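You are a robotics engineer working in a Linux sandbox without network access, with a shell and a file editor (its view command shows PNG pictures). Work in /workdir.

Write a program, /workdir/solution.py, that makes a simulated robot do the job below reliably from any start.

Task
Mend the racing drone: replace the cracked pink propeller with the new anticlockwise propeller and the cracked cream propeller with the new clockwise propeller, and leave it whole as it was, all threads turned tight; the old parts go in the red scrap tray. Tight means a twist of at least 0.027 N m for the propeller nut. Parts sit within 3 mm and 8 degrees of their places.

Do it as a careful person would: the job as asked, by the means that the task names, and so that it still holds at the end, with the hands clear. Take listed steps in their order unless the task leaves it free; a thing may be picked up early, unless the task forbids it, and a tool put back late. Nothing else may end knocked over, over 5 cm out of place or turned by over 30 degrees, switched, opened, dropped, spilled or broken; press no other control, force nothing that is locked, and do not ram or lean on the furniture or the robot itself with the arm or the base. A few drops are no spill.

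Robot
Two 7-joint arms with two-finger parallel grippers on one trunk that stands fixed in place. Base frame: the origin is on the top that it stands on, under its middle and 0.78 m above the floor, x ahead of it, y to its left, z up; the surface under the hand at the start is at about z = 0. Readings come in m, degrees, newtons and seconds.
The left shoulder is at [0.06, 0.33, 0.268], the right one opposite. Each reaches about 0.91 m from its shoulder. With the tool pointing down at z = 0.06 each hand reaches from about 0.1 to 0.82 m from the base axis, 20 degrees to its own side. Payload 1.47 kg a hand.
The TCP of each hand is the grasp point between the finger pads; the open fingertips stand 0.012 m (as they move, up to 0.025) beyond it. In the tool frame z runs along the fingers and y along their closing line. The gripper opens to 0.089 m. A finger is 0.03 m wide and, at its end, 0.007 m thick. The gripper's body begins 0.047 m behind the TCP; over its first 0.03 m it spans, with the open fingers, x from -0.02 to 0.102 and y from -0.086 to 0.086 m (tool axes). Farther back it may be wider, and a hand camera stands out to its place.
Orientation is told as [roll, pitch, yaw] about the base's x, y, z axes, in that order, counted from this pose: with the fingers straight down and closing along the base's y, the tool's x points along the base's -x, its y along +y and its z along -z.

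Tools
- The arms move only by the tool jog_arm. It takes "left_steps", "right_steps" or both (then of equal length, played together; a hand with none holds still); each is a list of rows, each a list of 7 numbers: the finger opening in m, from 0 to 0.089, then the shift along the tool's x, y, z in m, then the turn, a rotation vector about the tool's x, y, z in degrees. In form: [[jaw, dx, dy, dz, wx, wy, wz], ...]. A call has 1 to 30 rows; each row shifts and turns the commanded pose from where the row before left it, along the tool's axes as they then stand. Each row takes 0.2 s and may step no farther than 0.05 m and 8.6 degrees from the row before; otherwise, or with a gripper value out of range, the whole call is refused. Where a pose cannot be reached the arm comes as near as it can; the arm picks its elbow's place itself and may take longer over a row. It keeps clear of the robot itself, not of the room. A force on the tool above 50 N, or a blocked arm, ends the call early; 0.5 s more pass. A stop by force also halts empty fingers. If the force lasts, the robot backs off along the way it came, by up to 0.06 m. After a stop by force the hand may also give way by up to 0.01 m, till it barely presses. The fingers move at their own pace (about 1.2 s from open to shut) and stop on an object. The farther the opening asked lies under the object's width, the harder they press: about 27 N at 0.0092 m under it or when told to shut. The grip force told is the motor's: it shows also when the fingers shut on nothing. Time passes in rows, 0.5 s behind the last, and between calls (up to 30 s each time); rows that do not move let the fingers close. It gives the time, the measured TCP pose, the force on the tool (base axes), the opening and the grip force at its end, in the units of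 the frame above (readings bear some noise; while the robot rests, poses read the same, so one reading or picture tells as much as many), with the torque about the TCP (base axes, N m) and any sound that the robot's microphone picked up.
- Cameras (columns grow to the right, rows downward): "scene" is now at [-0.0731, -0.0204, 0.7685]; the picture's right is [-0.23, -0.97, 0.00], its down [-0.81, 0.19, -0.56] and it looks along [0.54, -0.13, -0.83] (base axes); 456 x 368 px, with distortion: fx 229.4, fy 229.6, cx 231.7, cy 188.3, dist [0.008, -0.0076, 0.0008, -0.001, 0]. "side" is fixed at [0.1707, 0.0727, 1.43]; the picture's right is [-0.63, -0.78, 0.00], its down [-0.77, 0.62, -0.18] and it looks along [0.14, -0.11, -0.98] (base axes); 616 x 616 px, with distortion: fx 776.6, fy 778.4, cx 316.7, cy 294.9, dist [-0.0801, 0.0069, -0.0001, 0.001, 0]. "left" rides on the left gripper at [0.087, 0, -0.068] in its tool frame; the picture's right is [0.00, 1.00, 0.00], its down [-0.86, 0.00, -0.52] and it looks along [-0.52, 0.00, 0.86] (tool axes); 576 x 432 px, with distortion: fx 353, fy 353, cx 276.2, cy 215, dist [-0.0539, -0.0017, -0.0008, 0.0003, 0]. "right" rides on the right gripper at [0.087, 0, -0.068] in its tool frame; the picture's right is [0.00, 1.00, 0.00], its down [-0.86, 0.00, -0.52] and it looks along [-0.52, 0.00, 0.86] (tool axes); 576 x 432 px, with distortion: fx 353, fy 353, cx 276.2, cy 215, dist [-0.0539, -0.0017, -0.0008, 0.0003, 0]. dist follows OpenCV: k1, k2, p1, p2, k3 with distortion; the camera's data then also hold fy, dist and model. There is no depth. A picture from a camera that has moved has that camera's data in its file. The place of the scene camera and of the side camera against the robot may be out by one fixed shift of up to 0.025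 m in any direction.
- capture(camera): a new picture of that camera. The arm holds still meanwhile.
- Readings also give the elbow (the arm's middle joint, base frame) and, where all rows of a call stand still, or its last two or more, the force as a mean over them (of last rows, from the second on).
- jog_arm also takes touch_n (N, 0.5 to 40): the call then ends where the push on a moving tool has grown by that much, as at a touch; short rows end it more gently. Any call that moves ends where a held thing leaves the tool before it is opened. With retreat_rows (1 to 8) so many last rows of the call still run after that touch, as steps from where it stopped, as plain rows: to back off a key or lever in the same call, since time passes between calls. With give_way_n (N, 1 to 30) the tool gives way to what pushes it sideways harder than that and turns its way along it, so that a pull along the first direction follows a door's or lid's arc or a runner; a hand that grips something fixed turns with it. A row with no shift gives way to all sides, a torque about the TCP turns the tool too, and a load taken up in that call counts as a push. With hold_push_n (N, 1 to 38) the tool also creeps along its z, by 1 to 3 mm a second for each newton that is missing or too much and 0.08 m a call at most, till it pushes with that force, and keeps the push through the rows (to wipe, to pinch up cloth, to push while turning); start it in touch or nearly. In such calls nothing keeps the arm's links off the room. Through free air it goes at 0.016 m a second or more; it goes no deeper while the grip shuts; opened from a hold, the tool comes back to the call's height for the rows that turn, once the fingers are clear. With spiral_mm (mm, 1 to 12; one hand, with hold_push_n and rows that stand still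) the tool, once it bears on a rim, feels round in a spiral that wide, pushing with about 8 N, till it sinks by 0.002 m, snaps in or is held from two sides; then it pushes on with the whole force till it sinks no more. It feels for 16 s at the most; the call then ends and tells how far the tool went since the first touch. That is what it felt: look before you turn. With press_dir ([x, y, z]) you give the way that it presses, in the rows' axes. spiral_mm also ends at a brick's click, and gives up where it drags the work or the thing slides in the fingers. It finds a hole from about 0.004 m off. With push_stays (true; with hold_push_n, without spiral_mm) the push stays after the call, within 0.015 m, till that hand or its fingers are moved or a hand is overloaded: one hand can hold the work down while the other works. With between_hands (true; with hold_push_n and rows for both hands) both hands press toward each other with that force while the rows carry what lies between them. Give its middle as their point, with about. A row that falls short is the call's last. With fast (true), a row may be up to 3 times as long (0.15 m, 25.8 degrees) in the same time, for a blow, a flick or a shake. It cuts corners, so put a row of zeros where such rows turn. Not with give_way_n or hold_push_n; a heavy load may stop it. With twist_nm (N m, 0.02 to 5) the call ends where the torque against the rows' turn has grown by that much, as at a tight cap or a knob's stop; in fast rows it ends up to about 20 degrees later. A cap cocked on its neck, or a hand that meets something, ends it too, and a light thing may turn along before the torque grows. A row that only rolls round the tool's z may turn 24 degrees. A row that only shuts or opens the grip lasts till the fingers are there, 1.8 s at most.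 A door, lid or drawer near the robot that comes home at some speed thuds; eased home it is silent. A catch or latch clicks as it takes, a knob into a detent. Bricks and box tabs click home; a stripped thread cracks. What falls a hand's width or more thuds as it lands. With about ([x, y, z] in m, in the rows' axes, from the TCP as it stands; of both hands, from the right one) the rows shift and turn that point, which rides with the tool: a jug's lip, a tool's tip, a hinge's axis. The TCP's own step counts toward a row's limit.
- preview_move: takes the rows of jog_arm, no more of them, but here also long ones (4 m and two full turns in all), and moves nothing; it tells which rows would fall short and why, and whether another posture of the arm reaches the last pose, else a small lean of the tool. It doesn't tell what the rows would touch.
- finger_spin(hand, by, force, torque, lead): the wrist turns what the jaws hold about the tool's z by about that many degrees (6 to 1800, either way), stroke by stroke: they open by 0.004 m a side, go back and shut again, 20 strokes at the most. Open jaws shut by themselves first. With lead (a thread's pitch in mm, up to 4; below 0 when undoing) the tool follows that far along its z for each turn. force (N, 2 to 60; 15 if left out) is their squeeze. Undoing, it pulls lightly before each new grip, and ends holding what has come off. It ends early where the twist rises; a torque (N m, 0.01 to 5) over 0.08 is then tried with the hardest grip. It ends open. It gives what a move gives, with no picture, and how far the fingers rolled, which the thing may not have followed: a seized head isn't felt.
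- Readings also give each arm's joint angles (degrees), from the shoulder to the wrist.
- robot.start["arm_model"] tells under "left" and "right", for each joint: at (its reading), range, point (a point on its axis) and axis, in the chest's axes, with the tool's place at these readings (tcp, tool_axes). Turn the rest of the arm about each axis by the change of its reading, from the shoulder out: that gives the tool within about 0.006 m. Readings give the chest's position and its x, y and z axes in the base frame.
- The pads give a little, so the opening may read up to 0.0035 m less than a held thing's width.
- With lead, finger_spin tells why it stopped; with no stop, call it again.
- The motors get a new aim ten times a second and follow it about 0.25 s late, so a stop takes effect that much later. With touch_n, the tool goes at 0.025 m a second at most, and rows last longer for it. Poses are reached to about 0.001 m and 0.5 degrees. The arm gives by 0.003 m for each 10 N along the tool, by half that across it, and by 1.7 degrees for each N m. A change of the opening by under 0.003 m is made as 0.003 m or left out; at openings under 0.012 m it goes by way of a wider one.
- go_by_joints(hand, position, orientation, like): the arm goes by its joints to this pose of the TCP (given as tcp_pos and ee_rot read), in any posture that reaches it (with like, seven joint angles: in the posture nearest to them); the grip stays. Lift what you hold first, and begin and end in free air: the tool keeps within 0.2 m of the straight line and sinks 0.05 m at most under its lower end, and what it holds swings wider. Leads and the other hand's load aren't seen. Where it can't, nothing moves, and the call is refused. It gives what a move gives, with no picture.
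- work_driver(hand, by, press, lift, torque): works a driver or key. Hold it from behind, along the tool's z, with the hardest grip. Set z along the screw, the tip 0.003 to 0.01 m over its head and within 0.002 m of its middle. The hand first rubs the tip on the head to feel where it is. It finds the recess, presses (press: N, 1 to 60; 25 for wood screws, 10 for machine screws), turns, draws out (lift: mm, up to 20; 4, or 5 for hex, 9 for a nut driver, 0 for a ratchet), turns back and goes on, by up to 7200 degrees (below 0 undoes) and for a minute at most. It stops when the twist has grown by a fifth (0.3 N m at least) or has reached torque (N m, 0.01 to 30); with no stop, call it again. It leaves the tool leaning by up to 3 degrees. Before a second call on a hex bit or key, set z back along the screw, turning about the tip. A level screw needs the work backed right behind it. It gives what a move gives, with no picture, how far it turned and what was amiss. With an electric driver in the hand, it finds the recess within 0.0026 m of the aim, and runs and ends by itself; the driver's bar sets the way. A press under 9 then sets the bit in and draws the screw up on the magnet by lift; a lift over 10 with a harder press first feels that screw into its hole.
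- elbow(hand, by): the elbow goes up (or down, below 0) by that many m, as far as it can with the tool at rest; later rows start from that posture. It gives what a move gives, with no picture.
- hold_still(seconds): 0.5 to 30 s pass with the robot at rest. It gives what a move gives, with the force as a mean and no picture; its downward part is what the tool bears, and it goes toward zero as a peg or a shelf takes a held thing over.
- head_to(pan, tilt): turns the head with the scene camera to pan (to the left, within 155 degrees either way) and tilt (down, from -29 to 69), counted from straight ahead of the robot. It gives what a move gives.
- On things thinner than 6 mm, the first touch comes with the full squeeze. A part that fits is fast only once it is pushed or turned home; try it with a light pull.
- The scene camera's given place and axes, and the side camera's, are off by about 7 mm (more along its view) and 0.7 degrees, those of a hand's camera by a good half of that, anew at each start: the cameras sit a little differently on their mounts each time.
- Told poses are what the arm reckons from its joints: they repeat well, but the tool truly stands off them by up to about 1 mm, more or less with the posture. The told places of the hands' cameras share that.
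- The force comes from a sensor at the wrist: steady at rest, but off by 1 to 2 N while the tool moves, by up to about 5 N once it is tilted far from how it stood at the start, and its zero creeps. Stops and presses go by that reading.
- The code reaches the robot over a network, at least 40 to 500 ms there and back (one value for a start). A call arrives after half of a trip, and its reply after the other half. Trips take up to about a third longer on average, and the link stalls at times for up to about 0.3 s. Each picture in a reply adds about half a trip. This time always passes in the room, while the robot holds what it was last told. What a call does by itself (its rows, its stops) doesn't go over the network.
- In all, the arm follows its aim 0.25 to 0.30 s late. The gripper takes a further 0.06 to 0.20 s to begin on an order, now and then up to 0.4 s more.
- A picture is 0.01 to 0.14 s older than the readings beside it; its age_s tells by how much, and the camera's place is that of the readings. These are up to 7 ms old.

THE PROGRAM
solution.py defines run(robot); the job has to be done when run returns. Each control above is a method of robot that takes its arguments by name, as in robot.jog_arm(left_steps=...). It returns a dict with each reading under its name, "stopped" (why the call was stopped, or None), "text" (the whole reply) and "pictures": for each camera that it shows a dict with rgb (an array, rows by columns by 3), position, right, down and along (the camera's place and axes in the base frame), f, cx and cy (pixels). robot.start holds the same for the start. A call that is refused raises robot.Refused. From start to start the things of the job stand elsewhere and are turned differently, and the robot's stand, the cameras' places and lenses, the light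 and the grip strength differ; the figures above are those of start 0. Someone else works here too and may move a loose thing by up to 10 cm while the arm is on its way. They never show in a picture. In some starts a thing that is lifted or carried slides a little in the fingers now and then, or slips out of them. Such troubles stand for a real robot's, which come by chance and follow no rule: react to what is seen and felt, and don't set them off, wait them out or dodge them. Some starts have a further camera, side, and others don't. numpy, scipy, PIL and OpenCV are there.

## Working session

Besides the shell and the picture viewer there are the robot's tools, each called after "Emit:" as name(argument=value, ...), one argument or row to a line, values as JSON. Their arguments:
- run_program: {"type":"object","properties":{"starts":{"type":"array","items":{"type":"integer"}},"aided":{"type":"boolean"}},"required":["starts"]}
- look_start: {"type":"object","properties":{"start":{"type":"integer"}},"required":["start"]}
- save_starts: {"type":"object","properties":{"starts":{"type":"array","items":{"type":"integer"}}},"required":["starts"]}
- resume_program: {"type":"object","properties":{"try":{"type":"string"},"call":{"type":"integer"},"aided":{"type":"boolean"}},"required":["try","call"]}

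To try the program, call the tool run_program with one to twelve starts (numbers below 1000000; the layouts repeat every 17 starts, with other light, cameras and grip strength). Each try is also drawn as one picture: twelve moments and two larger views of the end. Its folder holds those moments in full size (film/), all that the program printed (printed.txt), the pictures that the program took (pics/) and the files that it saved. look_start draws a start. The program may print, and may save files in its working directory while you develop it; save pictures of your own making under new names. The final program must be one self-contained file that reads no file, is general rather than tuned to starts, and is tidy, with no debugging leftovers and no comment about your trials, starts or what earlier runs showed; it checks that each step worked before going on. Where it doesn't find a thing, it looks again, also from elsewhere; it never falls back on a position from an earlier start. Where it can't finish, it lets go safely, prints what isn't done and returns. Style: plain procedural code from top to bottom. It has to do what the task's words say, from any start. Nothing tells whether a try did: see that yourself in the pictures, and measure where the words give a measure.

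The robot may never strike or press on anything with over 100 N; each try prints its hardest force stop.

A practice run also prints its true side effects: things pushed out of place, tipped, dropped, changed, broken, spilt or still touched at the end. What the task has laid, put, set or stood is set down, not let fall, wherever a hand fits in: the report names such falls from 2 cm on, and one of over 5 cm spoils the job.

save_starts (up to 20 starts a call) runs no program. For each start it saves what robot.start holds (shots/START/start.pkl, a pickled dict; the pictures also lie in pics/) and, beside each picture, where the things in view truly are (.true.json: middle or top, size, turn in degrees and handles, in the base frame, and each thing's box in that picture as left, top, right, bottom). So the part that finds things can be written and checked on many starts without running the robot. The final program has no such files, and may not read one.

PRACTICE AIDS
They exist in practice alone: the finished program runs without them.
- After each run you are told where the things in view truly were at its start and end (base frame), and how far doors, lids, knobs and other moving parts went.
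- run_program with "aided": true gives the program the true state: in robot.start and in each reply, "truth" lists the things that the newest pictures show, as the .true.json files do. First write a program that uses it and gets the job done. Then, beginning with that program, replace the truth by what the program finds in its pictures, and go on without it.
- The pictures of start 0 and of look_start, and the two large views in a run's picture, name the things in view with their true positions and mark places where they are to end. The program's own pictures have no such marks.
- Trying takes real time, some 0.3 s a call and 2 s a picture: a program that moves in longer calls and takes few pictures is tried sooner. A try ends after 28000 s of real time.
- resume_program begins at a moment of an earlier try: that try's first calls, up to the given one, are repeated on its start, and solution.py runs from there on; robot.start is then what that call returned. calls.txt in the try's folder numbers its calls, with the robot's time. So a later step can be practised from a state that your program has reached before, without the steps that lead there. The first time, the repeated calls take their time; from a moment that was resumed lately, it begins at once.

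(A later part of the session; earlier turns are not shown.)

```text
truly, at the end (base frame, m): clockwise propeller middle [0.453, -0.158, 0.035], turned -94.0 degrees; anticlockwise propeller middle [0.46, -0.338, 0.035], turned -40.0 degrees; anticlockwise propeller middle [0.324, -0.144, 0.035], turned -94.0 degrees; clockwise propeller middle [0.309, -0.344, 0.035], turned 85.0 degrees; propeller nut middle [0.463, -0.165, 0.041], turned -94.0 degrees; propeller nut middle [0.45, -0.343, 0.041], turned -19.0 degrees; propeller nut middle [0.327, -0.157, 0.041], turned -94.0 degrees; propeller nut middle [0.317, -0.336, 0.041], turned -34.0 degrees; cracked pink propeller middle [0.29, -0.591, 0.008], turned 171.0 degrees; cracked cream propeller middle [0.295, -0.569, 0.015], turned -41.0 degrees; red scrap tray top [0.295, -0.605, 0.004], turned -90.0 degrees; front left motor middle [0.317, -0.336, 0.022], turned to -62.3 degrees (shut 0.0, open 360.0); spare arm middle [0.289, 0.445, 0.005], turned -90.0 degrees; spare motor middle [0.362, 0.497, 0.02], turned -35.0 degrees; spare arm middle [0.317, 0.445, 0.005], turned -90.0 degrees; spare parts tray middle [0.327, 0.445, 0.009], turned -90.0 degrees
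truly, parts that move: rear left motor turns from 0 (shut) to 360 (open) degrees: -0 at the start, -17.2 to 75.5 on the way, 30.5 at the end; battery connector turns from 0 (shut) to 82 (open) degrees: 67.1 at the start, 67.1 to 67.1 on the way, 67.1 at the end; front left motor turns from 0 (shut) to 360 (open) degrees: -0 at the start, -69.6 to 163.3 on the way, -62.3 at the end; front right motor turns from 0 (shut) to 360 (open) degrees: -0 at the start, -0 to -0 on the way, 0 at the end; rear right motor turns from 0 (shut) to 360 (open) degrees: 0 at the start, 0 to 0 on the way, 0 at the end; second screw box lid turns from 0 (shut) to 150 (open) degrees: -0 at the start, -0 to -0 on the way, -0 at the end; third screw box lid turns from 0 (shut) to 150 (open) degrees: -0 at the start, -0 to -0 on the way, -0 at the end; first screw box lid turns from 0 (shut) to 150 (open) degrees: -0 at the start, -0 to -0 on the way, -0 at the end

start 129: the program ran to its end; ended at 627 s after 376 calls; force stops 0; side effects: none; picture: runs/047_start129/film.png
truly, at the start (base frame, m): clockwise propeller middle [0.461, -0.05, 0.035], turned -90.0 degrees; anticlockwise propeller middle [0.508, 0.271, 0.024], turned -59.0 degrees; anticlockwise propeller middle [0.332, -0.046, 0.035], turned -90.0 degrees; clockwise propeller middle [0.574, 0.158, 0.024], turned -59.0 degrees; propeller nut middle [0.472, -0.056, 0.041], turned -90.0 degrees; propeller nut middle [0.473, -0.234, 0.041], turned -90.0 degrees; propeller nut middle [0.336, -0.058, 0.041], turned -90.0 degrees; propeller nut middle [0.339, -0.237, 0.041], turned -90.0 degrees; cracked pink propeller middle [0.483, -0.238, 0.035], turned -90.0 degrees; cracked cream propeller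 middle [0.346, -0.228, 0.035], turned -90.0 degrees; red scrap tray top [0.295, -0.505, 0.004], turned -90.0 degrees; battery connector middle [0.415, -0.11, 0.055], turned to 67.1 degrees (shut 0.0, open 82.0); rear right motor middle [0.472, -0.056, 0.022], turned to -0.0 degrees (shut 0.0, open 360.0); first screw box lid middle [0.555, 0.012, 0.01], turned to -0.0 degrees (shut 0.0, open 150.0); second screw box lid middle [0.555, -0.028, 0.01], turned to -0.0 degrees (shut 0.0, open 150.0); front right motor middle [0.336, -0.058, 0.022], turned to -0.0 degrees (shut 0.0, open 360.0)
truly, at the end (base frame, m): clockwise propeller middle [0.479, -0.044, 0.035], turned 172.0 degrees; anticlockwise propeller middle [0.492, 0.009, 0.024], turned -58.0 degrees; anticlockwise propeller middle [0.332, -0.047, 0.035], turned -88.0 degrees; clockwise propeller middle [0.574, 0.158, 0.024], turned -59.0 degrees; propeller nut middle [0.471, -0.054, 0.041], turned 172.0 degrees; propeller nut middle [0.413, -0.3, 0.007], turned -60.0 degrees; propeller nut middle [0.336, -0.06, 0.041], turned -88.0 degrees; propeller nut middle [0.344, -0.239, 0.041], turned -88.0 degrees; cracked pink propeller middle [0.289, -0.503, 0.008], turned -119.0 degrees; cracked cream propeller middle [0.351, -0.23, 0.035], turned -88.0 degrees; red scrap tray top [0.295, -0.505, 0.004], turned -90.0 degrees; spare arm middle [0.289, 0.545, 0.005], turned -90.0 degrees; spare arm middle [0.317, 0.545, 0.005], turned -90.0 degrees; spare parts tray middle [0.327, 0.545, 0.009], turned -90.0 degrees; front left motor middle [0.344, -0.239, 0.022], turned to -0.0 degrees (shut 0.0, open 360.0); spare motor middle [0.355, 0.553, 0.02], turned -110.0 degrees
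truly, parts that move: battery connector turns from 0 (shut) to 82 (open) degrees: 67.1 at the start, 67.1 to 67.1 on the way, 67.1 at the end; rear right motor turns from 0 (shut) to 360 (open) degrees: -0 at the start, -101.7 to -0 on the way, -99.3 at the end; first screw box lid turns from 0 (shut) to 150 (open) degrees: -0 at the start, -0 to -0 on the way, -0 at the end; second screw box lid turns from 0 (shut) to 150 (open) degrees: -0 at the start, -0 to -0 on the way, -0 at the end; front right motor turns from 0 (shut) to 360 (open) degrees: -0 at the start, -0 to -0 on the way, 0 at the end; front left motor turns from 0 (shut) to 360 (open) degrees: -0 at the start, -0 to -0 on the way, -0 at the end; rear left motor turns from 0 (shut) to 360 (open) degrees: -0 at the start, -21.6 to 27.8 on the way, 27.7 at the end; third screw box lid turns from 0 (shut) to 150 (open) degrees: -0 at the start, -0 to -0 on the way, -0 at the end

start 123: the program ran to its end; ended at 892 s after 467 calls; force stops 0; side effects: none; picture: runs/047_start123/film.png
truly, at the start (base frame, m): clockwise propeller middle [0.411, -0.05, 0.035], turned -90.0 degrees; anticlockwise propeller middle [0.429, 0.264, 0.024], turned -87.0 degrees; anticlockwise propeller middle [0.282, -0.046, 0.035], turned -90.0 degrees; clockwise propeller middle [0.433, 0.133, 0.024], turned -87.0 degrees; propeller nut middle [0.422, -0.056, 0.041], turned -90.0 degrees; propeller nut middle [0.423, -0.234, 0.041], turned -90.0 degrees; propeller nut middle [0.286, -0.058, 0.041], turned -90.0 degrees; propeller nut middle [0.289, -0.237, 0.041], turned -90.0 degrees; cracked pink propeller middle [0.433, -0.238, 0.035], turned -90.0 degrees; cracked cream propeller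 middle [0.296, -0.228, 0.035], turned -90.0 degrees; red scrap tray top [0.245, -0.505, 0.004], turned -90.0 degrees; soldering iron middle [0.613, -0.542, 0.113], turned -91.0 degrees; soldering iron cord middle [0.435, -0.627, 0.037]; drinking glass middle [0.555, -0.438, 0.052], turned -90.0 degrees; tip sponge middle [0.568, -0.55, 0.041], turned -90.0 degrees; coiled cable middle [0.638, -0.394, 0.467], turned -4.0 degrees
truly, at the end (base frame, m): clockwise propeller middle [0.413, -0.047, 0.035], turned -106.0 degrees; anticlockwise propeller middle [0.437, -0.382, 0.009], turned -11.0 degrees; anticlockwise propeller middle [0.282, -0.045, 0.035], turned -90.0 degrees; clockwise propeller middle [0.433, 0.133, 0.024], turned -87.0 degrees; propeller nut middle [0.421, -0.056, 0.041], turned -106.0 degrees; propeller nut middle [0.36, -0.3, 0.007], turned -59.0 degrees; propeller nut middle [0.285, -0.058, 0.041], turned -90.0 degrees; propeller nut middle [0.288, -0.237, 0.041], turned -90.0 degrees; cracked pink propeller middle [0.219, -0.514, 0.008], turned 141.0 degrees; cracked cream propeller middle [0.295, -0.228, 0.035], turned -90.0 degrees; red scrap tray top [0.245, -0.505, 0.004], turned -90.0 degrees; spare arm middle [0.239, 0.545, 0.005], turned -90.0 degrees; spare arm middle [0.267, 0.545, 0.005], turned -90.0 degrees; spare parts tray middle [0.277, 0.545, 0.009], turned -90.0 degrees; spare motor middle [0.305, 0.553, 0.02], turned -110.0 degrees; spare motor middle [0.307, 0.51, 0.02], turned -90.0 degrees
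truly, parts that move: front left motor turns from 0 (shut) to 360 (open) degrees: -0 at the start, -0 to -0 on the way, 0 at the end; battery connector turns from 0 (shut) to 82 (open) degrees: 67.1 at the start, 67.1 to 67.1 on the way, 67.1 at the end; front right motor turns from 0 (shut) to 360 (open) degrees: -0 at the start, -0.2 to -0 on the way, -0.2 at the end; rear left motor turns from 0 (shut) to 360 (open) degrees: -0 at the start, -22.9 to 27.2 on the way, 25.1 at the end; rear right motor turns from 0 (shut) to 360 (open) degrees: -0 at the start, -15.5 to 1.1 on the way, -15.5 at the end; second screw box lid turns from 0 (shut) to 150 (open) degrees: -0 at the start, -0 to -0 on the way, -0 at the end; third screw box lid turns from 0 (shut) to 150 (open) degrees: -0 at the start, -0 to -0 on the way, -0 at the end; first screw box lid turns from 0 (shut) to 150 (open) degrees: -0 at the start, -0 to -0 on the way, -0 at the end

start 127: the program ran to its end; ended at 998 s after 439 calls; force stops 0; side effects: none; picture: runs/047_start127/film.png
truly, at the start (base frame, m): clockwise propeller middle [0.411, 0.0, 0.035], turned -90.0 degrees; anticlockwise propeller middle [0.485, 0.321, 0.024], turned -102.0 degrees; anticlockwise propeller middle [0.282, 0.004, 0.035], turned -90.0 degrees; clockwise propeller middle [0.455, 0.194, 0.024], turned -102.0 degrees; propeller nut middle [0.422, -0.006, 0.041], turned -90.0 degrees; propeller nut middle [0.423, -0.184, 0.041], turned -90.0 degrees; propeller nut middle [0.286, -0.008, 0.041], turned -90.0 degrees; propeller nut middle [0.289, -0.187, 0.041], turned -90.0 degrees; cracked pink propeller middle [0.433, -0.188, 0.035], turned -90.0 degrees; cracked cream propeller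 middle [0.296, -0.178, 0.035], turned -90.0 degrees; red scrap tray top [0.245, -0.455, 0.004], turned -90.0 degrees; coiled cable middle [0.638, -0.344, 0.467], turned -4.0 degrees; soldering iron middle [0.613, -0.492, 0.113], turned -91.0 degrees; drinking glass middle [0.556, -0.388, 0.052], turned -90.0 degrees; battery connector middle [0.365, -0.06, 0.055], turned to 67.1 degrees (shut 0.0, open 82.0); masking tape middle [0.678, -0.509, 0.473], turned -106.0 degrees
truly, at the end (base frame, m): clockwise propeller middle [0.406, 0.001, 0.035], turned -92.0 degrees; anticlockwise propeller middle [0.421, -0.178, 0.035], turned -41.0 degrees; anticlockwise propeller middle [0.278, 0.01, 0.035], turned -92.0 degrees; clockwise propeller middle [0.288, -0.184, 0.035], turned -153.0 degrees; propeller nut middle [0.417, -0.005, 0.041], turned -92.0 degrees; propeller nut middle [0.411, -0.183, 0.041], turned -55.0 degrees; propeller nut middle [0.281, -0.002, 0.041], turned -92.0 degrees; propeller nut middle [0.277, -0.181, 0.041], turned -58.0 degrees; cracked pink propeller middle [0.238, -0.44, 0.008], turned 168.0 degrees; cracked cream propeller middle [0.245, -0.419, 0.015], turned -39.0 degrees; red scrap tray top [0.245, -0.455, 0.004], turned -90.0 degrees; spare arm middle [0.267, 0.595, 0.005], turned -90.0 degrees; spare parts tray middle [0.277, 0.595, 0.009], turned -90.0 degrees; spare motor middle [0.307, 0.56, 0.02], turned -90.0 degrees; spare motor middle [0.305, 0.603, 0.02], turned -110.0 degrees; spare motor middle [0.312, 0.647, 0.02], turned -35.0 degrees
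truly, parts that move: battery connector turns from 0 (shut) to 82 (open) degrees: 67.1 at the start, 67.1 to 67.1 on the way, 67.1 at the end; front left motor turns from 0 (shut) to 360 (open) degrees: -0 at the start, -15.5 to 75.3 on the way, 20.8 at the end; front right motor turns from 0 (shut) to 360 (open) degrees: -0 at the start, -0 to -0 on the way, -0 at the end; rear left motor turns from 0 (shut) to 360 (open) degrees: -0 at the start, -22.9 to 64.2 on the way, 20.4 at the end; rear right motor turns from 0 (shut) to 360 (open) degrees: 0 at the start, 0 to 0 on the way, -0 at the end; second screw box lid turns from 0 (shut) to 150 (open) degrees: -0 at the start, -0 to -0 on the way, -0 at the end; third screw box lid turns from 0 (shut) to 150 (open) degrees: -0 at the start, -0 to -0 on the way, -0 at the end; first screw box lid turns from 0 (shut) to 150 (open) degrees: -0 at the start, -0 to -0 on the way, -0 at the end

start 119: the program ran to its end; ended at 680 s after 362 calls; force stops 0; side effects: none; picture: runs/047_start119/film.png
truly, at the start (base frame, m): clockwise propeller middle [0.461, -0.05, 0.035], turned -90.0 degrees; anticlockwise propeller middle [0.52, 0.27, 0.024], turned -70.0 degrees; anticlockwise propeller middle [0.332, -0.046, 0.035], turned -90.0 degrees; clockwise propeller middle [0.561, 0.146, 0.024], turned -70.0 degrees; propeller nut middle [0.472, -0.056, 0.041], turned -90.0 degrees; propeller nut middle [0.473, -0.234, 0.041], turned -90.0 degrees; cracked pink propeller middle [0.483, -0.238, 0.035], turned -90.0 degrees; cracked cream propeller middle [0.346, -0.228, 0.035], turned -90.0 degrees; red scrap tray top [0.295, -0.505, 0.004], turned -90.0 degrees; battery connector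 middle [0.415, -0.11, 0.055], turned to 67.1 degrees (shut 0.0, open 82.0); rear right motor middle [0.472, -0.056, 0.022], turned to -0.0 degrees (shut 0.0, open 360.0); first screw box lid middle [0.555, 0.012, 0.01], turned to -0.0 degrees (shut 0.0, open 150.0); second screw box lid middle [0.555, -0.028, 0.01], turned to -0.0 degrees (shut 0.0, open 150.0); third screw box lid middle [0.555, -0.069, 0.01], turned to -0.0 degrees (shut 0.0, open 150.0); front right motor middle [0.336, -0.058, 0.022], turned to -0.0 degrees (shut 0.0, open 360.0); racing drone middle [0.403, -0.147, 0.047], turned -90.0 degrees
truly, at the end (base frame, m): clockwise propeller middle [0.46, -0.051, 0.035], turned -90.0 degrees; anticlockwise propeller middle [0.364, -0.093, 0.015], turned 179.0 degrees; anticlockwise propeller middle [0.331, -0.047, 0.035], turned -90.0 degrees; clockwise propeller middle [0.561, 0.144, 0.024], turned -70.0 degrees; propeller nut middle [0.471, -0.057, 0.041], turned -90.0 degrees; propeller nut middle [0.457, -0.251, 0.007], turned 21.0 degrees; propeller nut middle [0.335, -0.059, 0.041], turned -90.0 degrees; propeller nut middle [0.338, -0.238, 0.041], turned -90.0 degrees; cracked pink propeller middle [0.293, -0.493, 0.008], turned 174.0 degrees; cracked cream propeller middle [0.345, -0.229, 0.035], turned -90.0 degrees; red scrap tray top [0.295, -0.505, 0.004], turned -90.0 degrees; spare arm middle [0.289, 0.545, 0.005], turned -90.0 degrees; spare arm middle [0.317, 0.545, 0.005], turned -90.0 degrees; spare parts tray middle [0.327, 0.545, 0.009], turned -90.0 degrees; front left motor middle [0.338, -0.238, 0.022], turned to 0.0 degrees (shut 0.0, open 360.0); spare motor middle [0.355, 0.553, 0.02], turned -110.0 degrees
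truly, parts that move: battery connector turns from 0 (shut) to 82 (open) degrees: 67.1 at the start, 67.1 to 67.1 on the way, 67.1 at the end; rear right motor turns from 0 (shut) to 360 (open) degrees: -0 at the start, -0 to -0 on the way, -0 at the end; first screw box lid turns from 0 (shut) to 150 (open) degrees: -0 at the start, -0 to -0 on the way, -0 at the end; second screw box lid turns from 0 (shut) to 150 (open) degrees: -0 at the start, -0 to -0 on the way, -0 at the end; third screw box lid turns from 0 (shut) to 150 (open) degrees: -0 at the start, -0 to -0 on the way, -0 at the end; front right motor turns from 0 (shut) to 360 (open) degrees: -0 at the start, -0.3 to 0.1 on the way, -0.3 at the end; front left motor turns from 0 (shut) to 360 (open) degrees: -0 at the start, -0 to -0 on the way, 0 at the end; rear left motor turns from 0 (shut) to 360 (open) degrees: -0 at the start, -25.7 to 32.1 on the way, 31.5 at the end

start 120: the program ran to its end; ended at 761 s after 400 calls; force stops 0; side effects: none; picture: runs/047_start120/film.png
truly, at the start (base frame, m): clockwise propeller middle [0.461, -0.15, 0.035], turned -90.0 degrees; anticlockwise propeller middle [0.552, 0.17, 0.024], turned -73.0 degrees; anticlockwise propeller middle [0.332, -0.146, 0.035], turned -90.0 degrees; clockwise propeller middle [0.588, 0.044, 0.024], turned -73.0 degrees; propeller nut middle [0.472, -0.156, 0.041], turned -90.0 degrees; propeller nut middle [0.473, -0.334, 0.041], turned -90.0 degrees; propeller nut middle [0.339, -0.337, 0.041], turned -90.0 degrees; cracked pink propeller middle [0.483, -0.338, 0.035], turned -90.0 degrees; cracked cream propeller middle [0.346, -0.328, 0.035], turned -90.0 degrees; red scrap tray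 top [0.295, -0.605, 0.004], turned -90.0 degrees; coiled cable middle [0.688, -0.494, 0.467], turned -4.0 degrees; rear right motor middle [0.472, -0.156, 0.022], turned to -0.0 degrees (shut 0.0, open 360.0); first screw box lid middle [0.555, -0.088, 0.01], turned to -0.0 degrees (shut 0.0, open 150.0); battery connector middle [0.415, -0.21, 0.055], turned to 67.1 degrees (shut 0.0, open 82.0); second screw box lid middle [0.555, -0.128, 0.01], turned to -0.0 degrees (shut 0.0, open 150.0); propeller stand middle [0.55, 0.099, 0.015], turned -73.0 degrees
truly, at the end (base frame, m): clockwise propeller middle [0.461, -0.149, 0.035], turned -88.0 degrees; anticlockwise propeller middle [0.481, -0.475, 0.008], turned 148.0 degrees; anticlockwise propeller middle [0.332, -0.149, 0.035], turned -88.0 degrees; clockwise propeller middle [0.587, 0.043, 0.024], turned -73.0 degrees; propeller nut middle [0.472, -0.155, 0.041], turned -88.0 degrees; propeller nut middle [0.453, -0.359, 0.007], turned 9.0 degrees; propeller nut middle [0.336, -0.161, 0.041], turned -88.0 degrees; propeller nut middle [0.345, -0.34, 0.041], turned -88.0 degrees; cracked pink propeller middle [0.293, -0.59, 0.008], turned 171.0 degrees; cracked cream propeller middle [0.352, -0.331, 0.035], turned -88.0 degrees; red scrap tray top [0.295, -0.605, 0.004], turned -90.0 degrees; front left motor middle [0.345, -0.34, 0.022], turned to -0.0 degrees (shut 0.0, open 360.0); spare arm middle [0.289, 0.445, 0.005], turned -90.0 degrees; spare motor middle [0.362, 0.497, 0.02], turned -35.0 degrees; spare arm middle [0.317, 0.445, 0.005], turned -90.0 degrees; spare parts tray middle [0.327, 0.445, 0.009], turned -90.0 degrees
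truly, parts that move: rear right motor turns from 0 (shut) to 360 (open) degrees: -0 at the start, -0 to -0 on the way, -0 at the end; first screw box lid turns from 0 (shut) to 150 (open) degrees: -0 at the start, -0 to -0 on the way, -0 at the end; battery connector turns from 0 (shut) to 82 (open) degrees: 67.1 at the start, 67.1 to 67.1 on the way, 67.1 at the end; second screw box lid turns from 0 (shut) to 150 (open) degrees: -0 at the start, -0 to -0 on the way, -0 at the end; front left motor turns from 0 (shut) to 360 (open) degrees: -0 at the start, -0 to -0 on the way, -0 at the end; front right motor turns from 0 (shut) to 360 (open) degrees: -0 at the start, -0 to -0 on the way, -0 at the end; rear left motor turns from 0 (shut) to 360 (open) degrees: -0 at the start, -25.5 to 30.6 on the way, 27.5 at the end; third screw box lid turns from 0 (shut) to 150 (open) degrees: -0 at the start, -0 to -0 on the way, -0 at the end

start 122: the program ran to its end; ended at 1097 s after 468 calls; force stops 0; side effects: none; picture: runs/047_start122/film.png
truly, at the start (base frame, m): clockwise propeller middle [0.411, -0.1, 0.035], turned -90.0 degrees; anticlockwise propeller middle [0.503, 0.221, 0.024], turned -103.0 degrees; anticlockwise propeller middle [0.282, -0.096, 0.035], turned -90.0 degrees; clockwise propeller middle [0.471, 0.095, 0.024], turned -103.0 degrees; propeller nut middle [0.422, -0.106, 0.041], turned -90.0 degrees; propeller nut middle [0.423, -0.284, 0.041], turned -90.0 degrees; propeller nut middle [0.286, -0.108, 0.041], turned -90.0 degrees; propeller nut middle [0.289, -0.287, 0.041], turned -90.0 degrees; cracked pink propeller middle [0.433, -0.288, 0.035], turned -90.0 degrees; cracked cream propeller middle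 [0.296, -0.278, 0.035], turned -90.0 degrees; red scrap tray top [0.245, -0.555, 0.004], turned -90.0 degrees; coiled cable middle [0.638, -0.444, 0.467], turned -4.0 degrees; battery connector middle [0.365, -0.16, 0.055], turned to 67.1 degrees (shut 0.0, open 82.0); rear right motor middle [0.422, -0.106, 0.022], turned to -0.0 degrees (shut 0.0, open 360.0); front right motor middle [0.286, -0.108, 0.022], turned to -0.0 degrees (shut 0.0, open 360.0); first screw box lid middle [0.505, -0.037, 0.01], turned to -0.0 degrees (shut 0.0, open 150.0)
truly, at the end (base frame, m): clockwise propeller middle [0.405, -0.103, 0.035], turned -91.0 degrees; anticlockwise propeller middle [0.422, -0.282, 0.035], turned -37.0 degrees; anticlockwise propeller middle [0.276, -0.096, 0.035], turned -91.0 degrees; clockwise propeller middle [0.289, -0.29, 0.035], turned -153.0 degrees; propeller nut middle [0.415, -0.109, 0.041], turned -91.0 degrees; propeller nut middle [0.412, -0.287, 0.041], turned -8.0 degrees; propeller nut middle [0.279, -0.108, 0.041], turned -91.0 degrees; propeller nut middle [0.278, -0.287, 0.041], turned -2.0 degrees; cracked pink propeller middle [0.24, -0.541, 0.008], turned 172.0 degrees; cracked cream propeller middle [0.244, -0.519, 0.015], turned -42.0 degrees; red scrap tray top [0.245, -0.555, 0.004], turned -90.0 degrees; spare motor middle [0.312, 0.547, 0.02], turned -35.0 degrees; spare parts tray middle [0.277, 0.495, 0.009], turned -90.0 degrees; spare motor middle [0.305, 0.503, 0.02], turned -110.0 degrees; spare motor middle [0.307, 0.46, 0.02], turned -90.0 degrees; front left motor middle [0.278, -0.287, 0.022], turned to 46.6 degrees (shut 0.0, open 360.0)
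truly, parts that move: battery connector turns from 0 (shut) to 82 (open) degrees: 67.1 at the start, 67.1 to 67.1 on the way, 67.1 at the end; rear right motor turns from 0 (shut) to 360 (open) degrees: -0 at the start, -0 to -0 on the way, 0 at the end; front right motor turns from 0 (shut) to 360 (open) degrees: -0 at the start, -0 to -0 on the way, 0 at the end; first screw box lid turns from 0 (shut) to 150 (open) degrees: -0 at the start, -0 to -0 on the way, -0 at the end; front left motor turns from 0 (shut) to 360 (open) degrees: -0 at the start, -0 to 96.9 on the way, 46.6 at the end; rear left motor turns from 0 (shut) to 360 (open) degrees: -0 at the start, -9.3 to 84.5 on the way, 36.8 at the end; second screw box lid turns from 0 (shut) to 150 (open) degrees: -0 at the start, -0 to -0 on the way, -0 at the end; third screw box lid turns from 0 (shut) to 150 (open) degrees: -0 at the start, -0 to -0 on the way, -0 at the end

start 124: the program ran to its end; ended at 770 s after 450 calls; force stops 0; side effects: none; picture: runs/047_start124/film.png
truly, at the start (base frame, m): clockwise propeller middle [0.461, -0.05, 0.035], turned -90.0 degrees; anticlockwise propeller middle [0.514, 0.279, 0.024], turned -64.0 degrees; anticlockwise propeller middle [0.332, -0.046, 0.035], turned -90.0 degrees; clockwise propeller middle [0.569, 0.16, 0.024], turned -64.0 degrees; propeller nut middle [0.472, -0.056, 0.041], turned -90.0 degrees; propeller nut middle [0.473, -0.234, 0.041], turned -90.0 degrees; propeller nut middle [0.336, -0.058, 0.041], turned -90.0 degrees; propeller nut middle [0.339, -0.237, 0.041], turned -90.0 degrees; cracked pink propeller middle [0.483, -0.238, 0.035], turned -90.0 degrees; cracked cream propeller middle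 [0.346, -0.228, 0.035], turned -90.0 degrees; red scrap tray top [0.295, -0.505, 0.004], turned -90.0 degrees; drinking glass middle [0.605, -0.438, 0.052], turned -90.0 degrees; soldering iron middle [0.663, -0.542, 0.113], turned -91.0 degrees; battery connector middle [0.415, -0.11, 0.055], turned to 67.1 degrees (shut 0.0, open 82.0); rear right motor middle [0.472, -0.056, 0.022], turned to -0.0 degrees (shut 0.0, open 360.0); coiled cable middle [0.688, -0.394, 0.467], turned -4.0 degrees
truly, at the end (base frame, m): clockwise propeller middle [0.462, -0.053, 0.035], turned -90.0 degrees; anticlockwise propeller middle [0.5, -0.361, 0.008], turned 20.0 degrees; anticlockwise propeller middle [0.333, -0.049, 0.035], turned -90.0 degrees; clockwise propeller middle [0.569, 0.16, 0.024], turned -64.0 degrees; propeller nut middle [0.472, -0.059, 0.041], turned -90.0 degrees; propeller nut middle [0.413, -0.302, 0.007], turned -24.0 degrees; propeller nut middle [0.336, -0.061, 0.041], turned -90.0 degrees; propeller nut middle [0.34, -0.24, 0.041], turned -90.0 degrees; cracked pink propeller middle [0.29, -0.505, 0.008], turned -122.0 degrees; cracked cream propeller middle [0.347, -0.231, 0.035], turned -90.0 degrees; red scrap tray top [0.295, -0.505, 0.004], turned -90.0 degrees; spare arm middle [0.289, 0.545, 0.005], turned -90.0 degrees; spare arm middle [0.317, 0.545, 0.005], turned -90.0 degrees; spare parts tray middle [0.327, 0.545, 0.009], turned -90.0 degrees; front left motor middle [0.34, -0.24, 0.022], turned to -0.0 degrees (shut 0.0, open 360.0); spare motor middle [0.355, 0.553, 0.02], turned -110.0 degrees
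truly, parts that move: battery connector turns from 0 (shut) to 82 (open) degrees: 67.1 at the start, 67.1 to 67.1 on the way, 67.1 at the end; rear right motor turns from 0 (shut) to 360 (open) degrees: -0 at the start, -0 to -0 on the way, -0 at the end; front left motor turns from 0 (shut) to 360 (open) degrees: -0 at the start, -0 to -0 on the way, -0 at the end; front right motor turns from 0 (shut) to 360 (open) degrees: -0 at the start, -0 to -0 on the way, 0 at the end; rear left motor turns from 0 (shut) to 360 (open) degrees: -0 at the start, -21.5 to 30.3 on the way, 30.3 at the end; second screw box lid turns from 0 (shut) to 150 (open) degrees: -0 at the start, -0 to -0 on the way, -0 at the end; third screw box lid turns from 0 (shut) to 150 (open) degrees: -0 at the start, -0 to -0 on the way, -0 at the end; first screw box lid turns from 0 (shut) to 150 (open) degrees: -0 at the start, -0 to -0 on the way, -0 at the end

start 134: the program ran to its end; ended at 1416 s after 872 calls; force stops 0; side effects: none; picture: runs/047_start134/film.png
truly, at the start (base frame, m): clockwise propeller middle [0.461, -0.1, 0.035], turned -90.0 degrees; anticlockwise propeller middle [0.548, 0.231, 0.024], turned -90.0 degrees; anticlockwise propeller middle [0.332, -0.096, 0.035], turned -90.0 degrees; clockwise propeller middle [0.545, 0.1, 0.024], turned -90.0 degrees; propeller nut middle [0.472, -0.106, 0.041], turned -90.0 degrees; propeller nut middle [0.473, -0.284, 0.041], turned -90.0 degrees; propeller nut middle [0.336, -0.108, 0.041], turned -90.0 degrees; propeller nut middle [0.339, -0.287, 0.041], turned -90.0 degrees; cracked pink propeller middle [0.483, -0.288, 0.035], turned -90.0 degrees; cracked cream propeller middle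 [0.346, -0.278, 0.035], turned -90.0 degrees; red scrap tray top [0.295, -0.555, 0.004], turned -90.0 degrees; battery connector middle [0.415, -0.16, 0.055], turned to 67.1 degrees (shut 0.0, open 82.0); front right motor middle [0.336, -0.108, 0.022], turned to -0.0 degrees (shut 0.0, open 360.0); rear right motor middle [0.472, -0.106, 0.022], turned to -0.0 degrees (shut 0.0, open 360.0); coiled cable middle [0.688, -0.444, 0.467], turned -4.0 degrees; racing drone middle [0.403, -0.197, 0.047], turned -90.0 degrees
truly, at the end (base frame, m): clockwise propeller middle [0.458, -0.096, 0.035], turned -85.0 degrees; anticlockwise propeller middle [0.489, -0.269, 0.035], turned 3.0 degrees; anticlockwise propeller middle [0.329, -0.103, 0.035], turned -85.0 degrees; clockwise propeller middle [0.545, 0.1, 0.024], turned -90.0 degrees; propeller nut middle [0.469, -0.102, 0.041], turned -85.0 degrees; propeller nut middle [0.393, -0.248, 0.007], turned 64.0 degrees; propeller nut middle [0.334, -0.116, 0.041], turned -85.0 degrees; propeller nut middle [0.352, -0.294, 0.041], turned -91.0 degrees; cracked pink propeller middle [0.292, -0.539, 0.008], turned 170.0 degrees; cracked cream propeller middle [0.36, -0.285, 0.035], turned -91.0 degrees; red scrap tray top [0.295, -0.555, 0.004], turned -90.0 degrees; spare arm middle [0.289, 0.495, 0.005], turned -90.0 degrees; spare arm middle [0.317, 0.495, 0.005], turned -90.0 degrees; front left motor middle [0.352, -0.294, 0.022], turned to -5.7 degrees (shut 0.0, open 360.0); spare parts tray middle [0.327, 0.495, 0.009], turned -90.0 degrees; spare motor middle [0.362, 0.547, 0.02], turned -35.0 degrees
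truly, parts that move: battery connector turns from 0 (shut) to 82 (open) degrees: 67.1 at the start, 67.1 to 67.1 on the way, 67.1 at the end; front right motor turns from 0 (shut) to 360 (open) degrees: -0 at the start, -0 to -0 on the way, 0 at the end; rear right motor turns from 0 (shut) to 360 (open) degrees: -0 at the start, -0 to -0 on the way, 0 at the end; front left motor turns from 0 (shut) to 360 (open) degrees: -0 at the start, -5.7 to 2.3 on the way, -5.7 at the end; rear left motor turns from 0 (shut) to 360 (open) degrees: -0 at the start, -10 to 83.9 on the way, 72.1 at the end; second screw box lid turns from 0 (shut) to 150 (open) degrees: -0 at the start, -0 to -0 on the way, -0 at the end; third screw box lid turns from 0 (shut) to 150 (open) degrees: -0 at the start, -0 to -0 on the way, -0 at the end; first screw box lid turns from 0 (shut) to 150 (open) degrees: -0 at the start, -0 to -0 on the way, -0 at the end
```

```bash
cd /workdir; cat > dev/sum.sh <<'E'
#!/bin/bash
for d in runs/$1_*; do echo "== ${d#runs/}"; grep -h "^DROP\|^While\|^Stopped\|^Both\|Error" $d/log.txt | sed -e 's/^While \([a-z]*\) \(off \)*the \(new \|cracked \)*\([a-z]*\) \([a-z]*\)/\1 \4 \5/' -e 's/ w0\.[0-9]* F.*//' -e 's/Not done.*//' -e 's/propeller/prop/g' -e 's/the //g' | uniq -c | sed 's/^ *1 /  /;s/^ *\([0-9]\)/  \1x/' | cut -c1-110; done
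E
chmod +x dev/sum.sh; dev/sum.sh 047
```

```text
== 047_start119
  DROP nut t167 c67 [0.4576, -0.2512, 0.0849] h-31
  taking pink nut: right hand met something on its way.
  DROP prop t302 c144 [0.4234, -0.1177, 0.127] h88
  fitting pink prop: prop slipped out of fingers.
  3x fitting pink prop: loose pink prop is not to be seen.
  fitting pink prop: fingers do not get hold of prop.
  3x fitting pink prop: loose pink prop is not to be seen.
  fitting pink prop: fingers do not get hold of prop.
  Stopped: nine attempts have failed. 
== 047_start120
  DROP nut t170 c66 [0.4514, -0.3596, 0.086] h-51
  taking pink nut: right hand met something on its way.
  fitting pink prop: prop slipped out of fingers.
  fitting pink prop: fingers do not get hold of prop.
  fitting pink prop: pink prop is no longer where it was.
  3x fitting pink prop: prop slipped out of fingers.
  3x fitting pink prop: fingers do not get hold of prop.
  Stopped: nine attempts have failed. 
== 047_start121
  DROP prop t199 c90 [0.4938, -0.2201, 0.0642] h127
  scrapping pink prop: prop slipped out of fingers.
  DROP prop t282 c139 [0.4289, -0.099, 0.1279] h86
  fitting pink prop: prop slipped out of fingers.
  fitting pink prop: fingers do not get hold of prop.
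  fitting pink prop: right hand met something on its way.
  6x fitting pink prop: fingers do not get hold of prop.
  Stopped: nine attempts have failed. 
== 047_start122
  DROP prop t754 c312 [0.4151, 0.0564, 0.1266] h54
  fitting cream prop: prop slipped out of fingers.
  Both props are replaced and their nuts are tight.
== 047_start123
  DROP prop t265 c92 [0.2906, -0.4441, 0.0697] h36
  scrapping pink prop: prop slipped out of fingers.
  DROP prop t368 c156 [0.3774, -0.0633, 0.1252] h116
  fitting pink prop: prop slipped out of fingers.
  8x fitting pink prop: fingers do not get hold of prop.
  Stopped: nine attempts have failed. 
== 047_start124
  DROP prop t206 c91 [0.4211, -0.346, 0.0697] h95
  scrapping pink prop: prop slipped out of fingers.
  DROP prop t304 c154 [0.4489, 0.0945, 0.1273] h44
  fitting pink prop: prop slipped out of fingers.
  fitting pink prop: fingers do not get hold of prop.
  fitting pink prop: prop slipped out of fingers.
  fitting pink prop: fingers do not get hold of prop.
  3x fitting pink prop: prop slipped out of fingers.
  2x fitting pink prop: fingers do not get hold of prop.
  Stopped: nine attempts have failed. 
== 047_start125
  DROP nut t627 c262 [0.3407, -0.3471, 0.0839] h-42
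  taking cream nut: right hand met something on its way.
  DROP prop t740 c336 [0.5136, 0.0208, 0.0459] h70
  fitting cream prop: prop slipped out of fingers.
  DROP nut t1016 c513 [0.3607, -0.366, 0.0511] h-72
  tightening cream nut: right hand met something on its way.
  tightening cream nut: left hand does not get between blades.
  Both props are replaced and their nuts are tight.
== 047_start127
  taking cream nut: nut slipped out of fingers.
  Both props are replaced and their nuts are tight.
== 047_start129
  DROP prop t204 c91 [0.421, -0.346, 0.069] h93
  scrapping pink prop: prop slipped out of fingers.
  DROP prop t303 c154 [0.4427, -0.0035, 0.1273] h70
  3x fitting pink prop: prop slipped out of fingers.
  2x fitting pink prop: fingers do not get hold of prop.
  4x fitting pink prop: loose pink prop is not to be seen.
  Stopped: nine attempts have failed. 
== 047_start134
  DROP nut t350 c172 [0.4608, -0.3004, 0.0852] h-41
  tightening pink nut: right hand met something on its way.
  tightening pink nut: fingers do not get down to loose nut.
  7x tightening pink nut: nut is not to be seen.
  Stopped: nine attempts have failed. 
== 047_start16
  DROP prop t253 c118 [0.3683, -0.3109, 0.1264] h98
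  fitting pink prop: prop slipped out of fingers.
  fitting pink prop: fingers do not get hold of prop.
  fitting pink prop: right hand met something on its way.
  fitting pink prop: fingers do not get hold of prop.
  fitting pink prop: right hand met something on its way.
  fitting pink prop: fingers do not get hold of prop.
  fitting pink prop: right hand met something on its way.
  fitting pink prop: fingers do not get hold of prop.
  fitting pink prop: right hand met something on its way.
  Stopped: nine attempts have failed. 
== 047_start9
  taking pink nut: nut slipped out of fingers.
  DROP nut t769 c295 [0.3729, -0.3072, 0.0852] h-38
  taking cream nut: right hand met something on its way.
  9x tightening cream nut: nut is not to be seen.
  Stopped: nine attempts have failed. 
```

```bash
cd /workdir; cat > dev/lg.sh <<'E'
#!/bin/bash
# run, pattern, nth, lines
n=$(grep -n "$2" runs/$1/log.txt | sed -n "$3p" | cut -d: -f1); tail -n +$n runs/$1/log.txt | grep -v "see_motor True\|^== \|crossing" | head -$4 | sed -e 's/ t[0-9]* c/ c/' -e 's/ T-*0.0[0-9]//' -e 's/, \[[^]]*\]) \[/) [/' | cut -c1-${5:-140}
E
chmod +x dev/lg.sh; dev/lg.sh 047_start121 DROP 2 50; echo; dev/lg.sh 047_start123 DROP 2 40
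```

```text
DROP propeller c139 [0.4289, -0.099, 0.1279] h86 w0.0788 F[0.4, 0.0, 0.3]
While fitting the new pink propeller: the propeller slipped out of the fingers.
   find_loose ([0.3896, -0.1111, 0.024], 201.3) ['anticlockwise  [0.398, -0.104, 0.046] y2.0 t56']
   see_dropped ([0.3867, -0.1106, 0.0698], (455.6, 575.6, 335.6)) c156 [0.3024, -0.169, 0.1973] h34 w0.0300 F[0.2, 0.1, 0.1]
   touch False c160 [0.3815, -0.0657, 0.0726] h96 w0.0267 F[0.2, 0.0, 0.1]
While fitting the new pink propeller: the fingers do not get hold of the propeller.
   find_loose ([0.3895, -0.1116, 0.024], 200.8) ['anticlockwise  [0.398, -0.104, 0.046] y2.0 t56']
   see_dropped ([0.3867, -0.1106, 0.069], (455.8, 575.8, 335.8)) c178 [0.302, -0.1691, 0.1962] h33 w0.0300 F[0.2, -0.3, 0.2]
While fitting the new pink propeller: the right hand met something on its way.
   find_loose ([0.3898, -0.1118, 0.024], 200.9) ['anticlockwise  [0.398, -0.104, 0.046] y2.0 t56']
   see_dropped ([0.3872, -0.1105, 0.0664], (456, 576, 336)) c197 [0.3025, -0.1699, 0.1967] h33 w0.0300 F[0.1, -0.3, -0.1]
   touch False c201 [0.3824, -0.0658, 0.0691] h96 w0.0267 F[0.2, 0.1, 0.1]
While fitting the new pink propeller: the fingers do not get hold of the propeller.
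   find_loose ([0.3899, -0.1117, 0.024], 201.2) ['anticlockwise  [0.398, -0.104, 0.046] y2.0 t56']
   see_dropped ([0.3867, -0.1105, 0.0676], (455.9, 575.9, 335.9)) c219 [0.3027, -0.1694, 0.1966] h33 w0.0300 F[0.0, 0.0, 0.2]
   touch True c223 [0.4281, -0.1287, 0.1046] h-24 w0.0267 F[0.0, -0.3, 0.7]
   pinch_prop  c235 [0.4289, -0.1283, 0.1721] h-24 w0.0020 F[0.0, 0.1, 0.2]
   touch True c238 [0.4863, -0.4257, 0.0802] h-89 w0.0020 F[0.3, 0.1, 0.3]
   lay_prop_flat  c240 [0.4791, -0.4169, 0.1273] h-89 w0.0887 F[0.0, 0.0, -0.1]
   find_loose ([0.4727, -0.4284, 0.024], 215.3) ['anticlockwise  [0.466, -0.418, 0.006] y-162.0 t175']
   find_hub ([0.4737, -0.4266, 0.0095], 0.2103) guess [0.4738, -0.4311, 0.0095] ['anticlockwise  [0.466, -0.418, 0.006] y-162.0 t175']
   touch False c247 [0.4526, -0.441, 0.0221] h-54 w0.0887 F[0.2, -0.2, 0.2]
While fitting the new pink propeller: the fingers do not get hold of the propeller.
   find_loose ([0.4726, -0.4288, 0.024], 215.3) ['anticlockwise  [0.466, -0.418, 0.006] y-162.0 t175']
   see_dropped ([0.4725, -0.4288, 0.0044], (334.8, 454.8, 214.8)) c263 [0.4, -0.4677, 0.1968] h-22 w0.0295 F[0.3, 0.0, 0.1]
   touch True c267 [0.5124, -0.449, 0.0278] h-25 w0.0267 F[0.0, -0.5, 0.4]
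While fitting the new pink propeller: the fingers do not get hold of the propeller.
   find_loose ([0.4697, -0.4345, 0.024], 209.8) ['anticlockwise  [0.463, -0.423, 0.006] y-168.0 t176']
   see_dropped ([0.4694, -0.4348, 0.0023], (329.3, 449.3, 209.3)) c284 [0.3961, -0.4731, 0.1969] h-23 w0.0300 F[0.3, 0.0, 0.4]
   touch True c288 [0.4705, -0.3897, 0.0301] h89 w0.0267 F[-0.1, 0.1, 0.7]
   pinch_prop  c302 [0.4691, -0.3896, 0.1715] h89 w0.0013 F[0.2, 0.0, 0.1]
   touch True c306 [0.4775, -0.4147, 0.0425] h-89 w0.0013 F[1.2, -0.5, 1.7]
   lay_prop_flat  c308 [0.4767, -0.4152, 0.1272] h-89 w0.0885 F[0.0, 0.1, -0.1]
   find_loose ([0.4865, -0.3727, 0.024], 15.25) ['anticlockwise  [0.489, -0.381, 0.01] y-2.0 t178']
   find_hub ([0.4837, -0.3697, 0.0095], 0.3084) guess [0.4867, -0.3692, 0.0095] ['anticlockwise  [0.489, -0.381, 0.01] y-2.0 t178']
   touch True c315 [0.4774, -0.3933, 0.0373] h-14 w0.0885 F[0.1, 0.0, 0.2]
   touch True c316 [0.4784, -0.3933, 0.0363] h-14 w0.0885 F[-0.7, 0.4, 0.9]
While fitting the new pink propeller: the fingers do not get hold of the propeller.
   find_loose ([0.4861, -0.371, 0.024], 15.29) ['anticlockwise  [0.489, -0.381, 0.01] y-2.0 t178']
   see_dropped ([0.487, -0.3707, 0.0077], (15.66, 255.7, 135.7)) c331 [0.4086, -0.4199, 0.1965] h-14 w0.0295 F[0.4, 0.2, 0.2]
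   touch True c335 [0.5304, -0.3585, 0.0334] h16 w0.0267 F[-0.2, 0.4, 0.6]
While fitting the new pink propeller: the fingers do not get hold of the propeller.
   find_loose ([0.4885, -0.3733, 0.024], 3.519) ['anticlockwise  [0.489, -0.385, 0.009] y-14.0 t179']
   see_dropped ([0.4894, -0.374, 0.006], (3.578, 243.6, 123.6)) c352 [0.4086, -0.4221, 0.1974] h-15 w0.0300 F[0.2, 0.2, 0.2]
   touch True c356 [0.4691, -0.4147, 0.025] h-116 w0.0267 F[0.2, 0.4, 0.6]
   pinch_prop  c370 [0.4677, -0.4138, 0.1721] h-116 w0.0025 F[0.2, -0.2, -0.4]
   touch False c373 [0.4768, -0.4157, 0.0394] h-88 w0.0025 F[0.1, 0.0, 0.0]
   touch True c374 [0.4769, -0.4159, 0.0274] h-88 w0.0025 F[0.0, 0.3, 0.5]
   lay_prop_flat  c376 [0.4771, -0.4153, 0.1269] h-89 w0.0887 F[0.2, 0.3, -0.3]
   find_loose ([0.4955, -0.3776, 0.024], 2.86) ['anticlockwise  [0.496, -0.386, 0.009] y-15.0 t179']

DROP propeller c156 [0.3774, -0.0633, 0.1252] h116 w0.0809 F[-1.0, 0.2, -0.1]
While fitting the new pink propeller: the propeller slipped out of the fingers.
   find_loose ([0.3558, -0.0821, 0.024], -1.57) ['anticlockwise  [0.369, -0.086, 0.019] y-99.0 t18']
   see_dropped ([0.3543, -0.0773, 0.0129], (118.3, -1.748, 238.3)) c171 [0.3441, -0.1637, 0.1964] h30 w0.0300 F[-0.2, 1.2, -0.5]
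   touch True c175 [0.3336, -0.0372, 0.028] h118 w0.0269 F[-0.5, 0.4, 0.8]
   touch False c179 [0.3142, -0.0024, 0.0437] h118 w0.0019 F[-0.3, 0.3, 0.1]
   pinch_prop  c188 [0.3152, -0.004, 0.1715] h118 w0.0019 F[-0.1, 0.5, 0.1]
   touch False c192 [0.3986, -0.3284, 0.169] h-121 w0.0019 F[-0.5, 0.4, 0.1]
   touch False c198 [0.3931, -0.3264, 0.1599] h-120 w0.0019 F[-0.4, 0.2, 0.4]
   lay_prop_flat  c200 [0.394, -0.3277, 0.1598] h-120 w0.0888 F[-0.5, 0.3, 0.3]
   find_loose ([0.4459, -0.3088, 0.024], 90.46) ['anticlockwise  [0.464, -0.309, 0.012] y71.0 t173']
   find_hub ([0.4486, -0.3115, 0.0095], 0.2366) guess [0.4495, -0.311, 0.0095] ['anticlockwise  [0.464, -0.309, 0.012] y71.0 t173']
   touch False c207 [0.4694, -0.3246, 0.0223] h58 w0.0888 F[-0.5, 0.1, 0.3]
While fitting the new pink propeller: the fingers do not get hold of the propeller.
   find_loose ([0.4473, -0.3048, 0.024], 85.97) ['anticlockwise  [0.464, -0.306, 0.012] y67.0 t172']
   see_dropped ([0.4509, -0.3076, -0.0013], (325.7, 565.7, 445.7)) c223 [0.3634, -0.3632, 0.1964] h-6 w0.0295 F[-0.1, 0.9, 0.3]
   touch True c227 [0.4886, -0.3325, 0.0336] h-35 w0.0295 F[-0.5, 0.5, 1.4]
   touch True c231 [0.4947, -0.3365, 0.0454] h-34 w0.0024 F[2.1, -0.3, 3.1]
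   pinch_prop  c242 [0.4202, -0.3356, 0.1724] h-34 w0.0024 F[-0.4, 0.2, 0.4]
   touch True c245 [0.425, -0.4141, 0.0394] h-89 w0.0024 F[-0.3, -0.1, 1.0]
   lay_prop_flat  c247 [0.4238, -0.4137, 0.127] h-89 w0.0888 F[-0.6, 0.1, 0.6]
   find_loose ([0.4318, -0.3693, 0.024], 13.26) ['anticlockwise  [0.438, -0.379, 0.009] y-4.0 t178']
   find_hub ([0.4307, -0.3668, 0.0095], 0.3054) guess [0.4337, -0.3663, 0.0095] ['anticlockwise  [0.438, -0.379, 0.009] y-4.0 t178']
   touch True c254 [0.4242, -0.3913, 0.0299] h-16 w0.0888 F[-1.1, 0.3, 0.5]
   touch True c255 [0.4237, -0.3911, 0.0281] h-16 w0.0888 F[-0.6, 0.2, 0.3]
While fitting the new pink propeller: the fingers do not get hold of the propeller.
   find_loose ([0.4317, -0.3674, 0.024], 13.18) ['anticlockwise  [0.438, -0.379, 0.009] y-4.0 t178']
   see_dropped ([0.4325, -0.3671, 0.0106], (13.61, 253.6, 133.6)) c270 [0.3546, -0.4149, 0.1972] h-16 w0.0305 F[-0.3, 1.2, 0.3] T-0.10
   touch True c274 [0.4769, -0.3562, 0.0335] h14 w0.0276 F[-0.5, 0.3, 0.8]
While fitting the new pink propeller: the fingers do not get hold of the propeller.
   find_loose ([0.4331, -0.3699, 0.024], 4.116) ['anticlockwise  [0.437, -0.382, 0.009] y-14.0 t179']
   see_dropped ([0.4339, -0.3698, 0.0099], (4.198, 244.2, 124.2)) c291 [0.3541, -0.4175, 0.1968] h-17 w0.0300 F[-0.2, 0.8, 0.6]
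   touch True c295 [0.4149, -0.4099, 0.0302] h-116 w0.0269 F[-0.2, 0.5, 1.0]
   pinch_prop  c309 [0.4129, -0.4107, 0.1721] h-116 w0.0019 F[-0.2, 0.6, 0.7]
   touch True c312 [0.4237, -0.4146, 0.0405] h-88 w0.0019 F[-0.4, 0.3, 1.5]
   lay_prop_flat  c314 [0.4221, -0.4138, 0.1268] h-89 w0.0888 F[0.0, 0.5, 0.5]
   find_loose ([0.4322, -0.3697, 0.024], 9.744) ['anticlockwise  [0.438, -0.38, 0.009] y-8.0 t179']
   find_hub ([0.4323, -0.367, 0.0095], 0.3161) guess [0.435, -0.3663, 0.0095] ['anticlockwise  [0.438, -0.38, 0.009] y-8.0 t179']
   touch True c321 [0.4235, -0.3912, 0.0279] h-20 w0.0888 F[-0.7, 0.7, 0.5]
   touch True c322 [0.4241, -0.3914, 0.027] h-20 w0.0888 F[-1.2, 0.4, 0.9]
```

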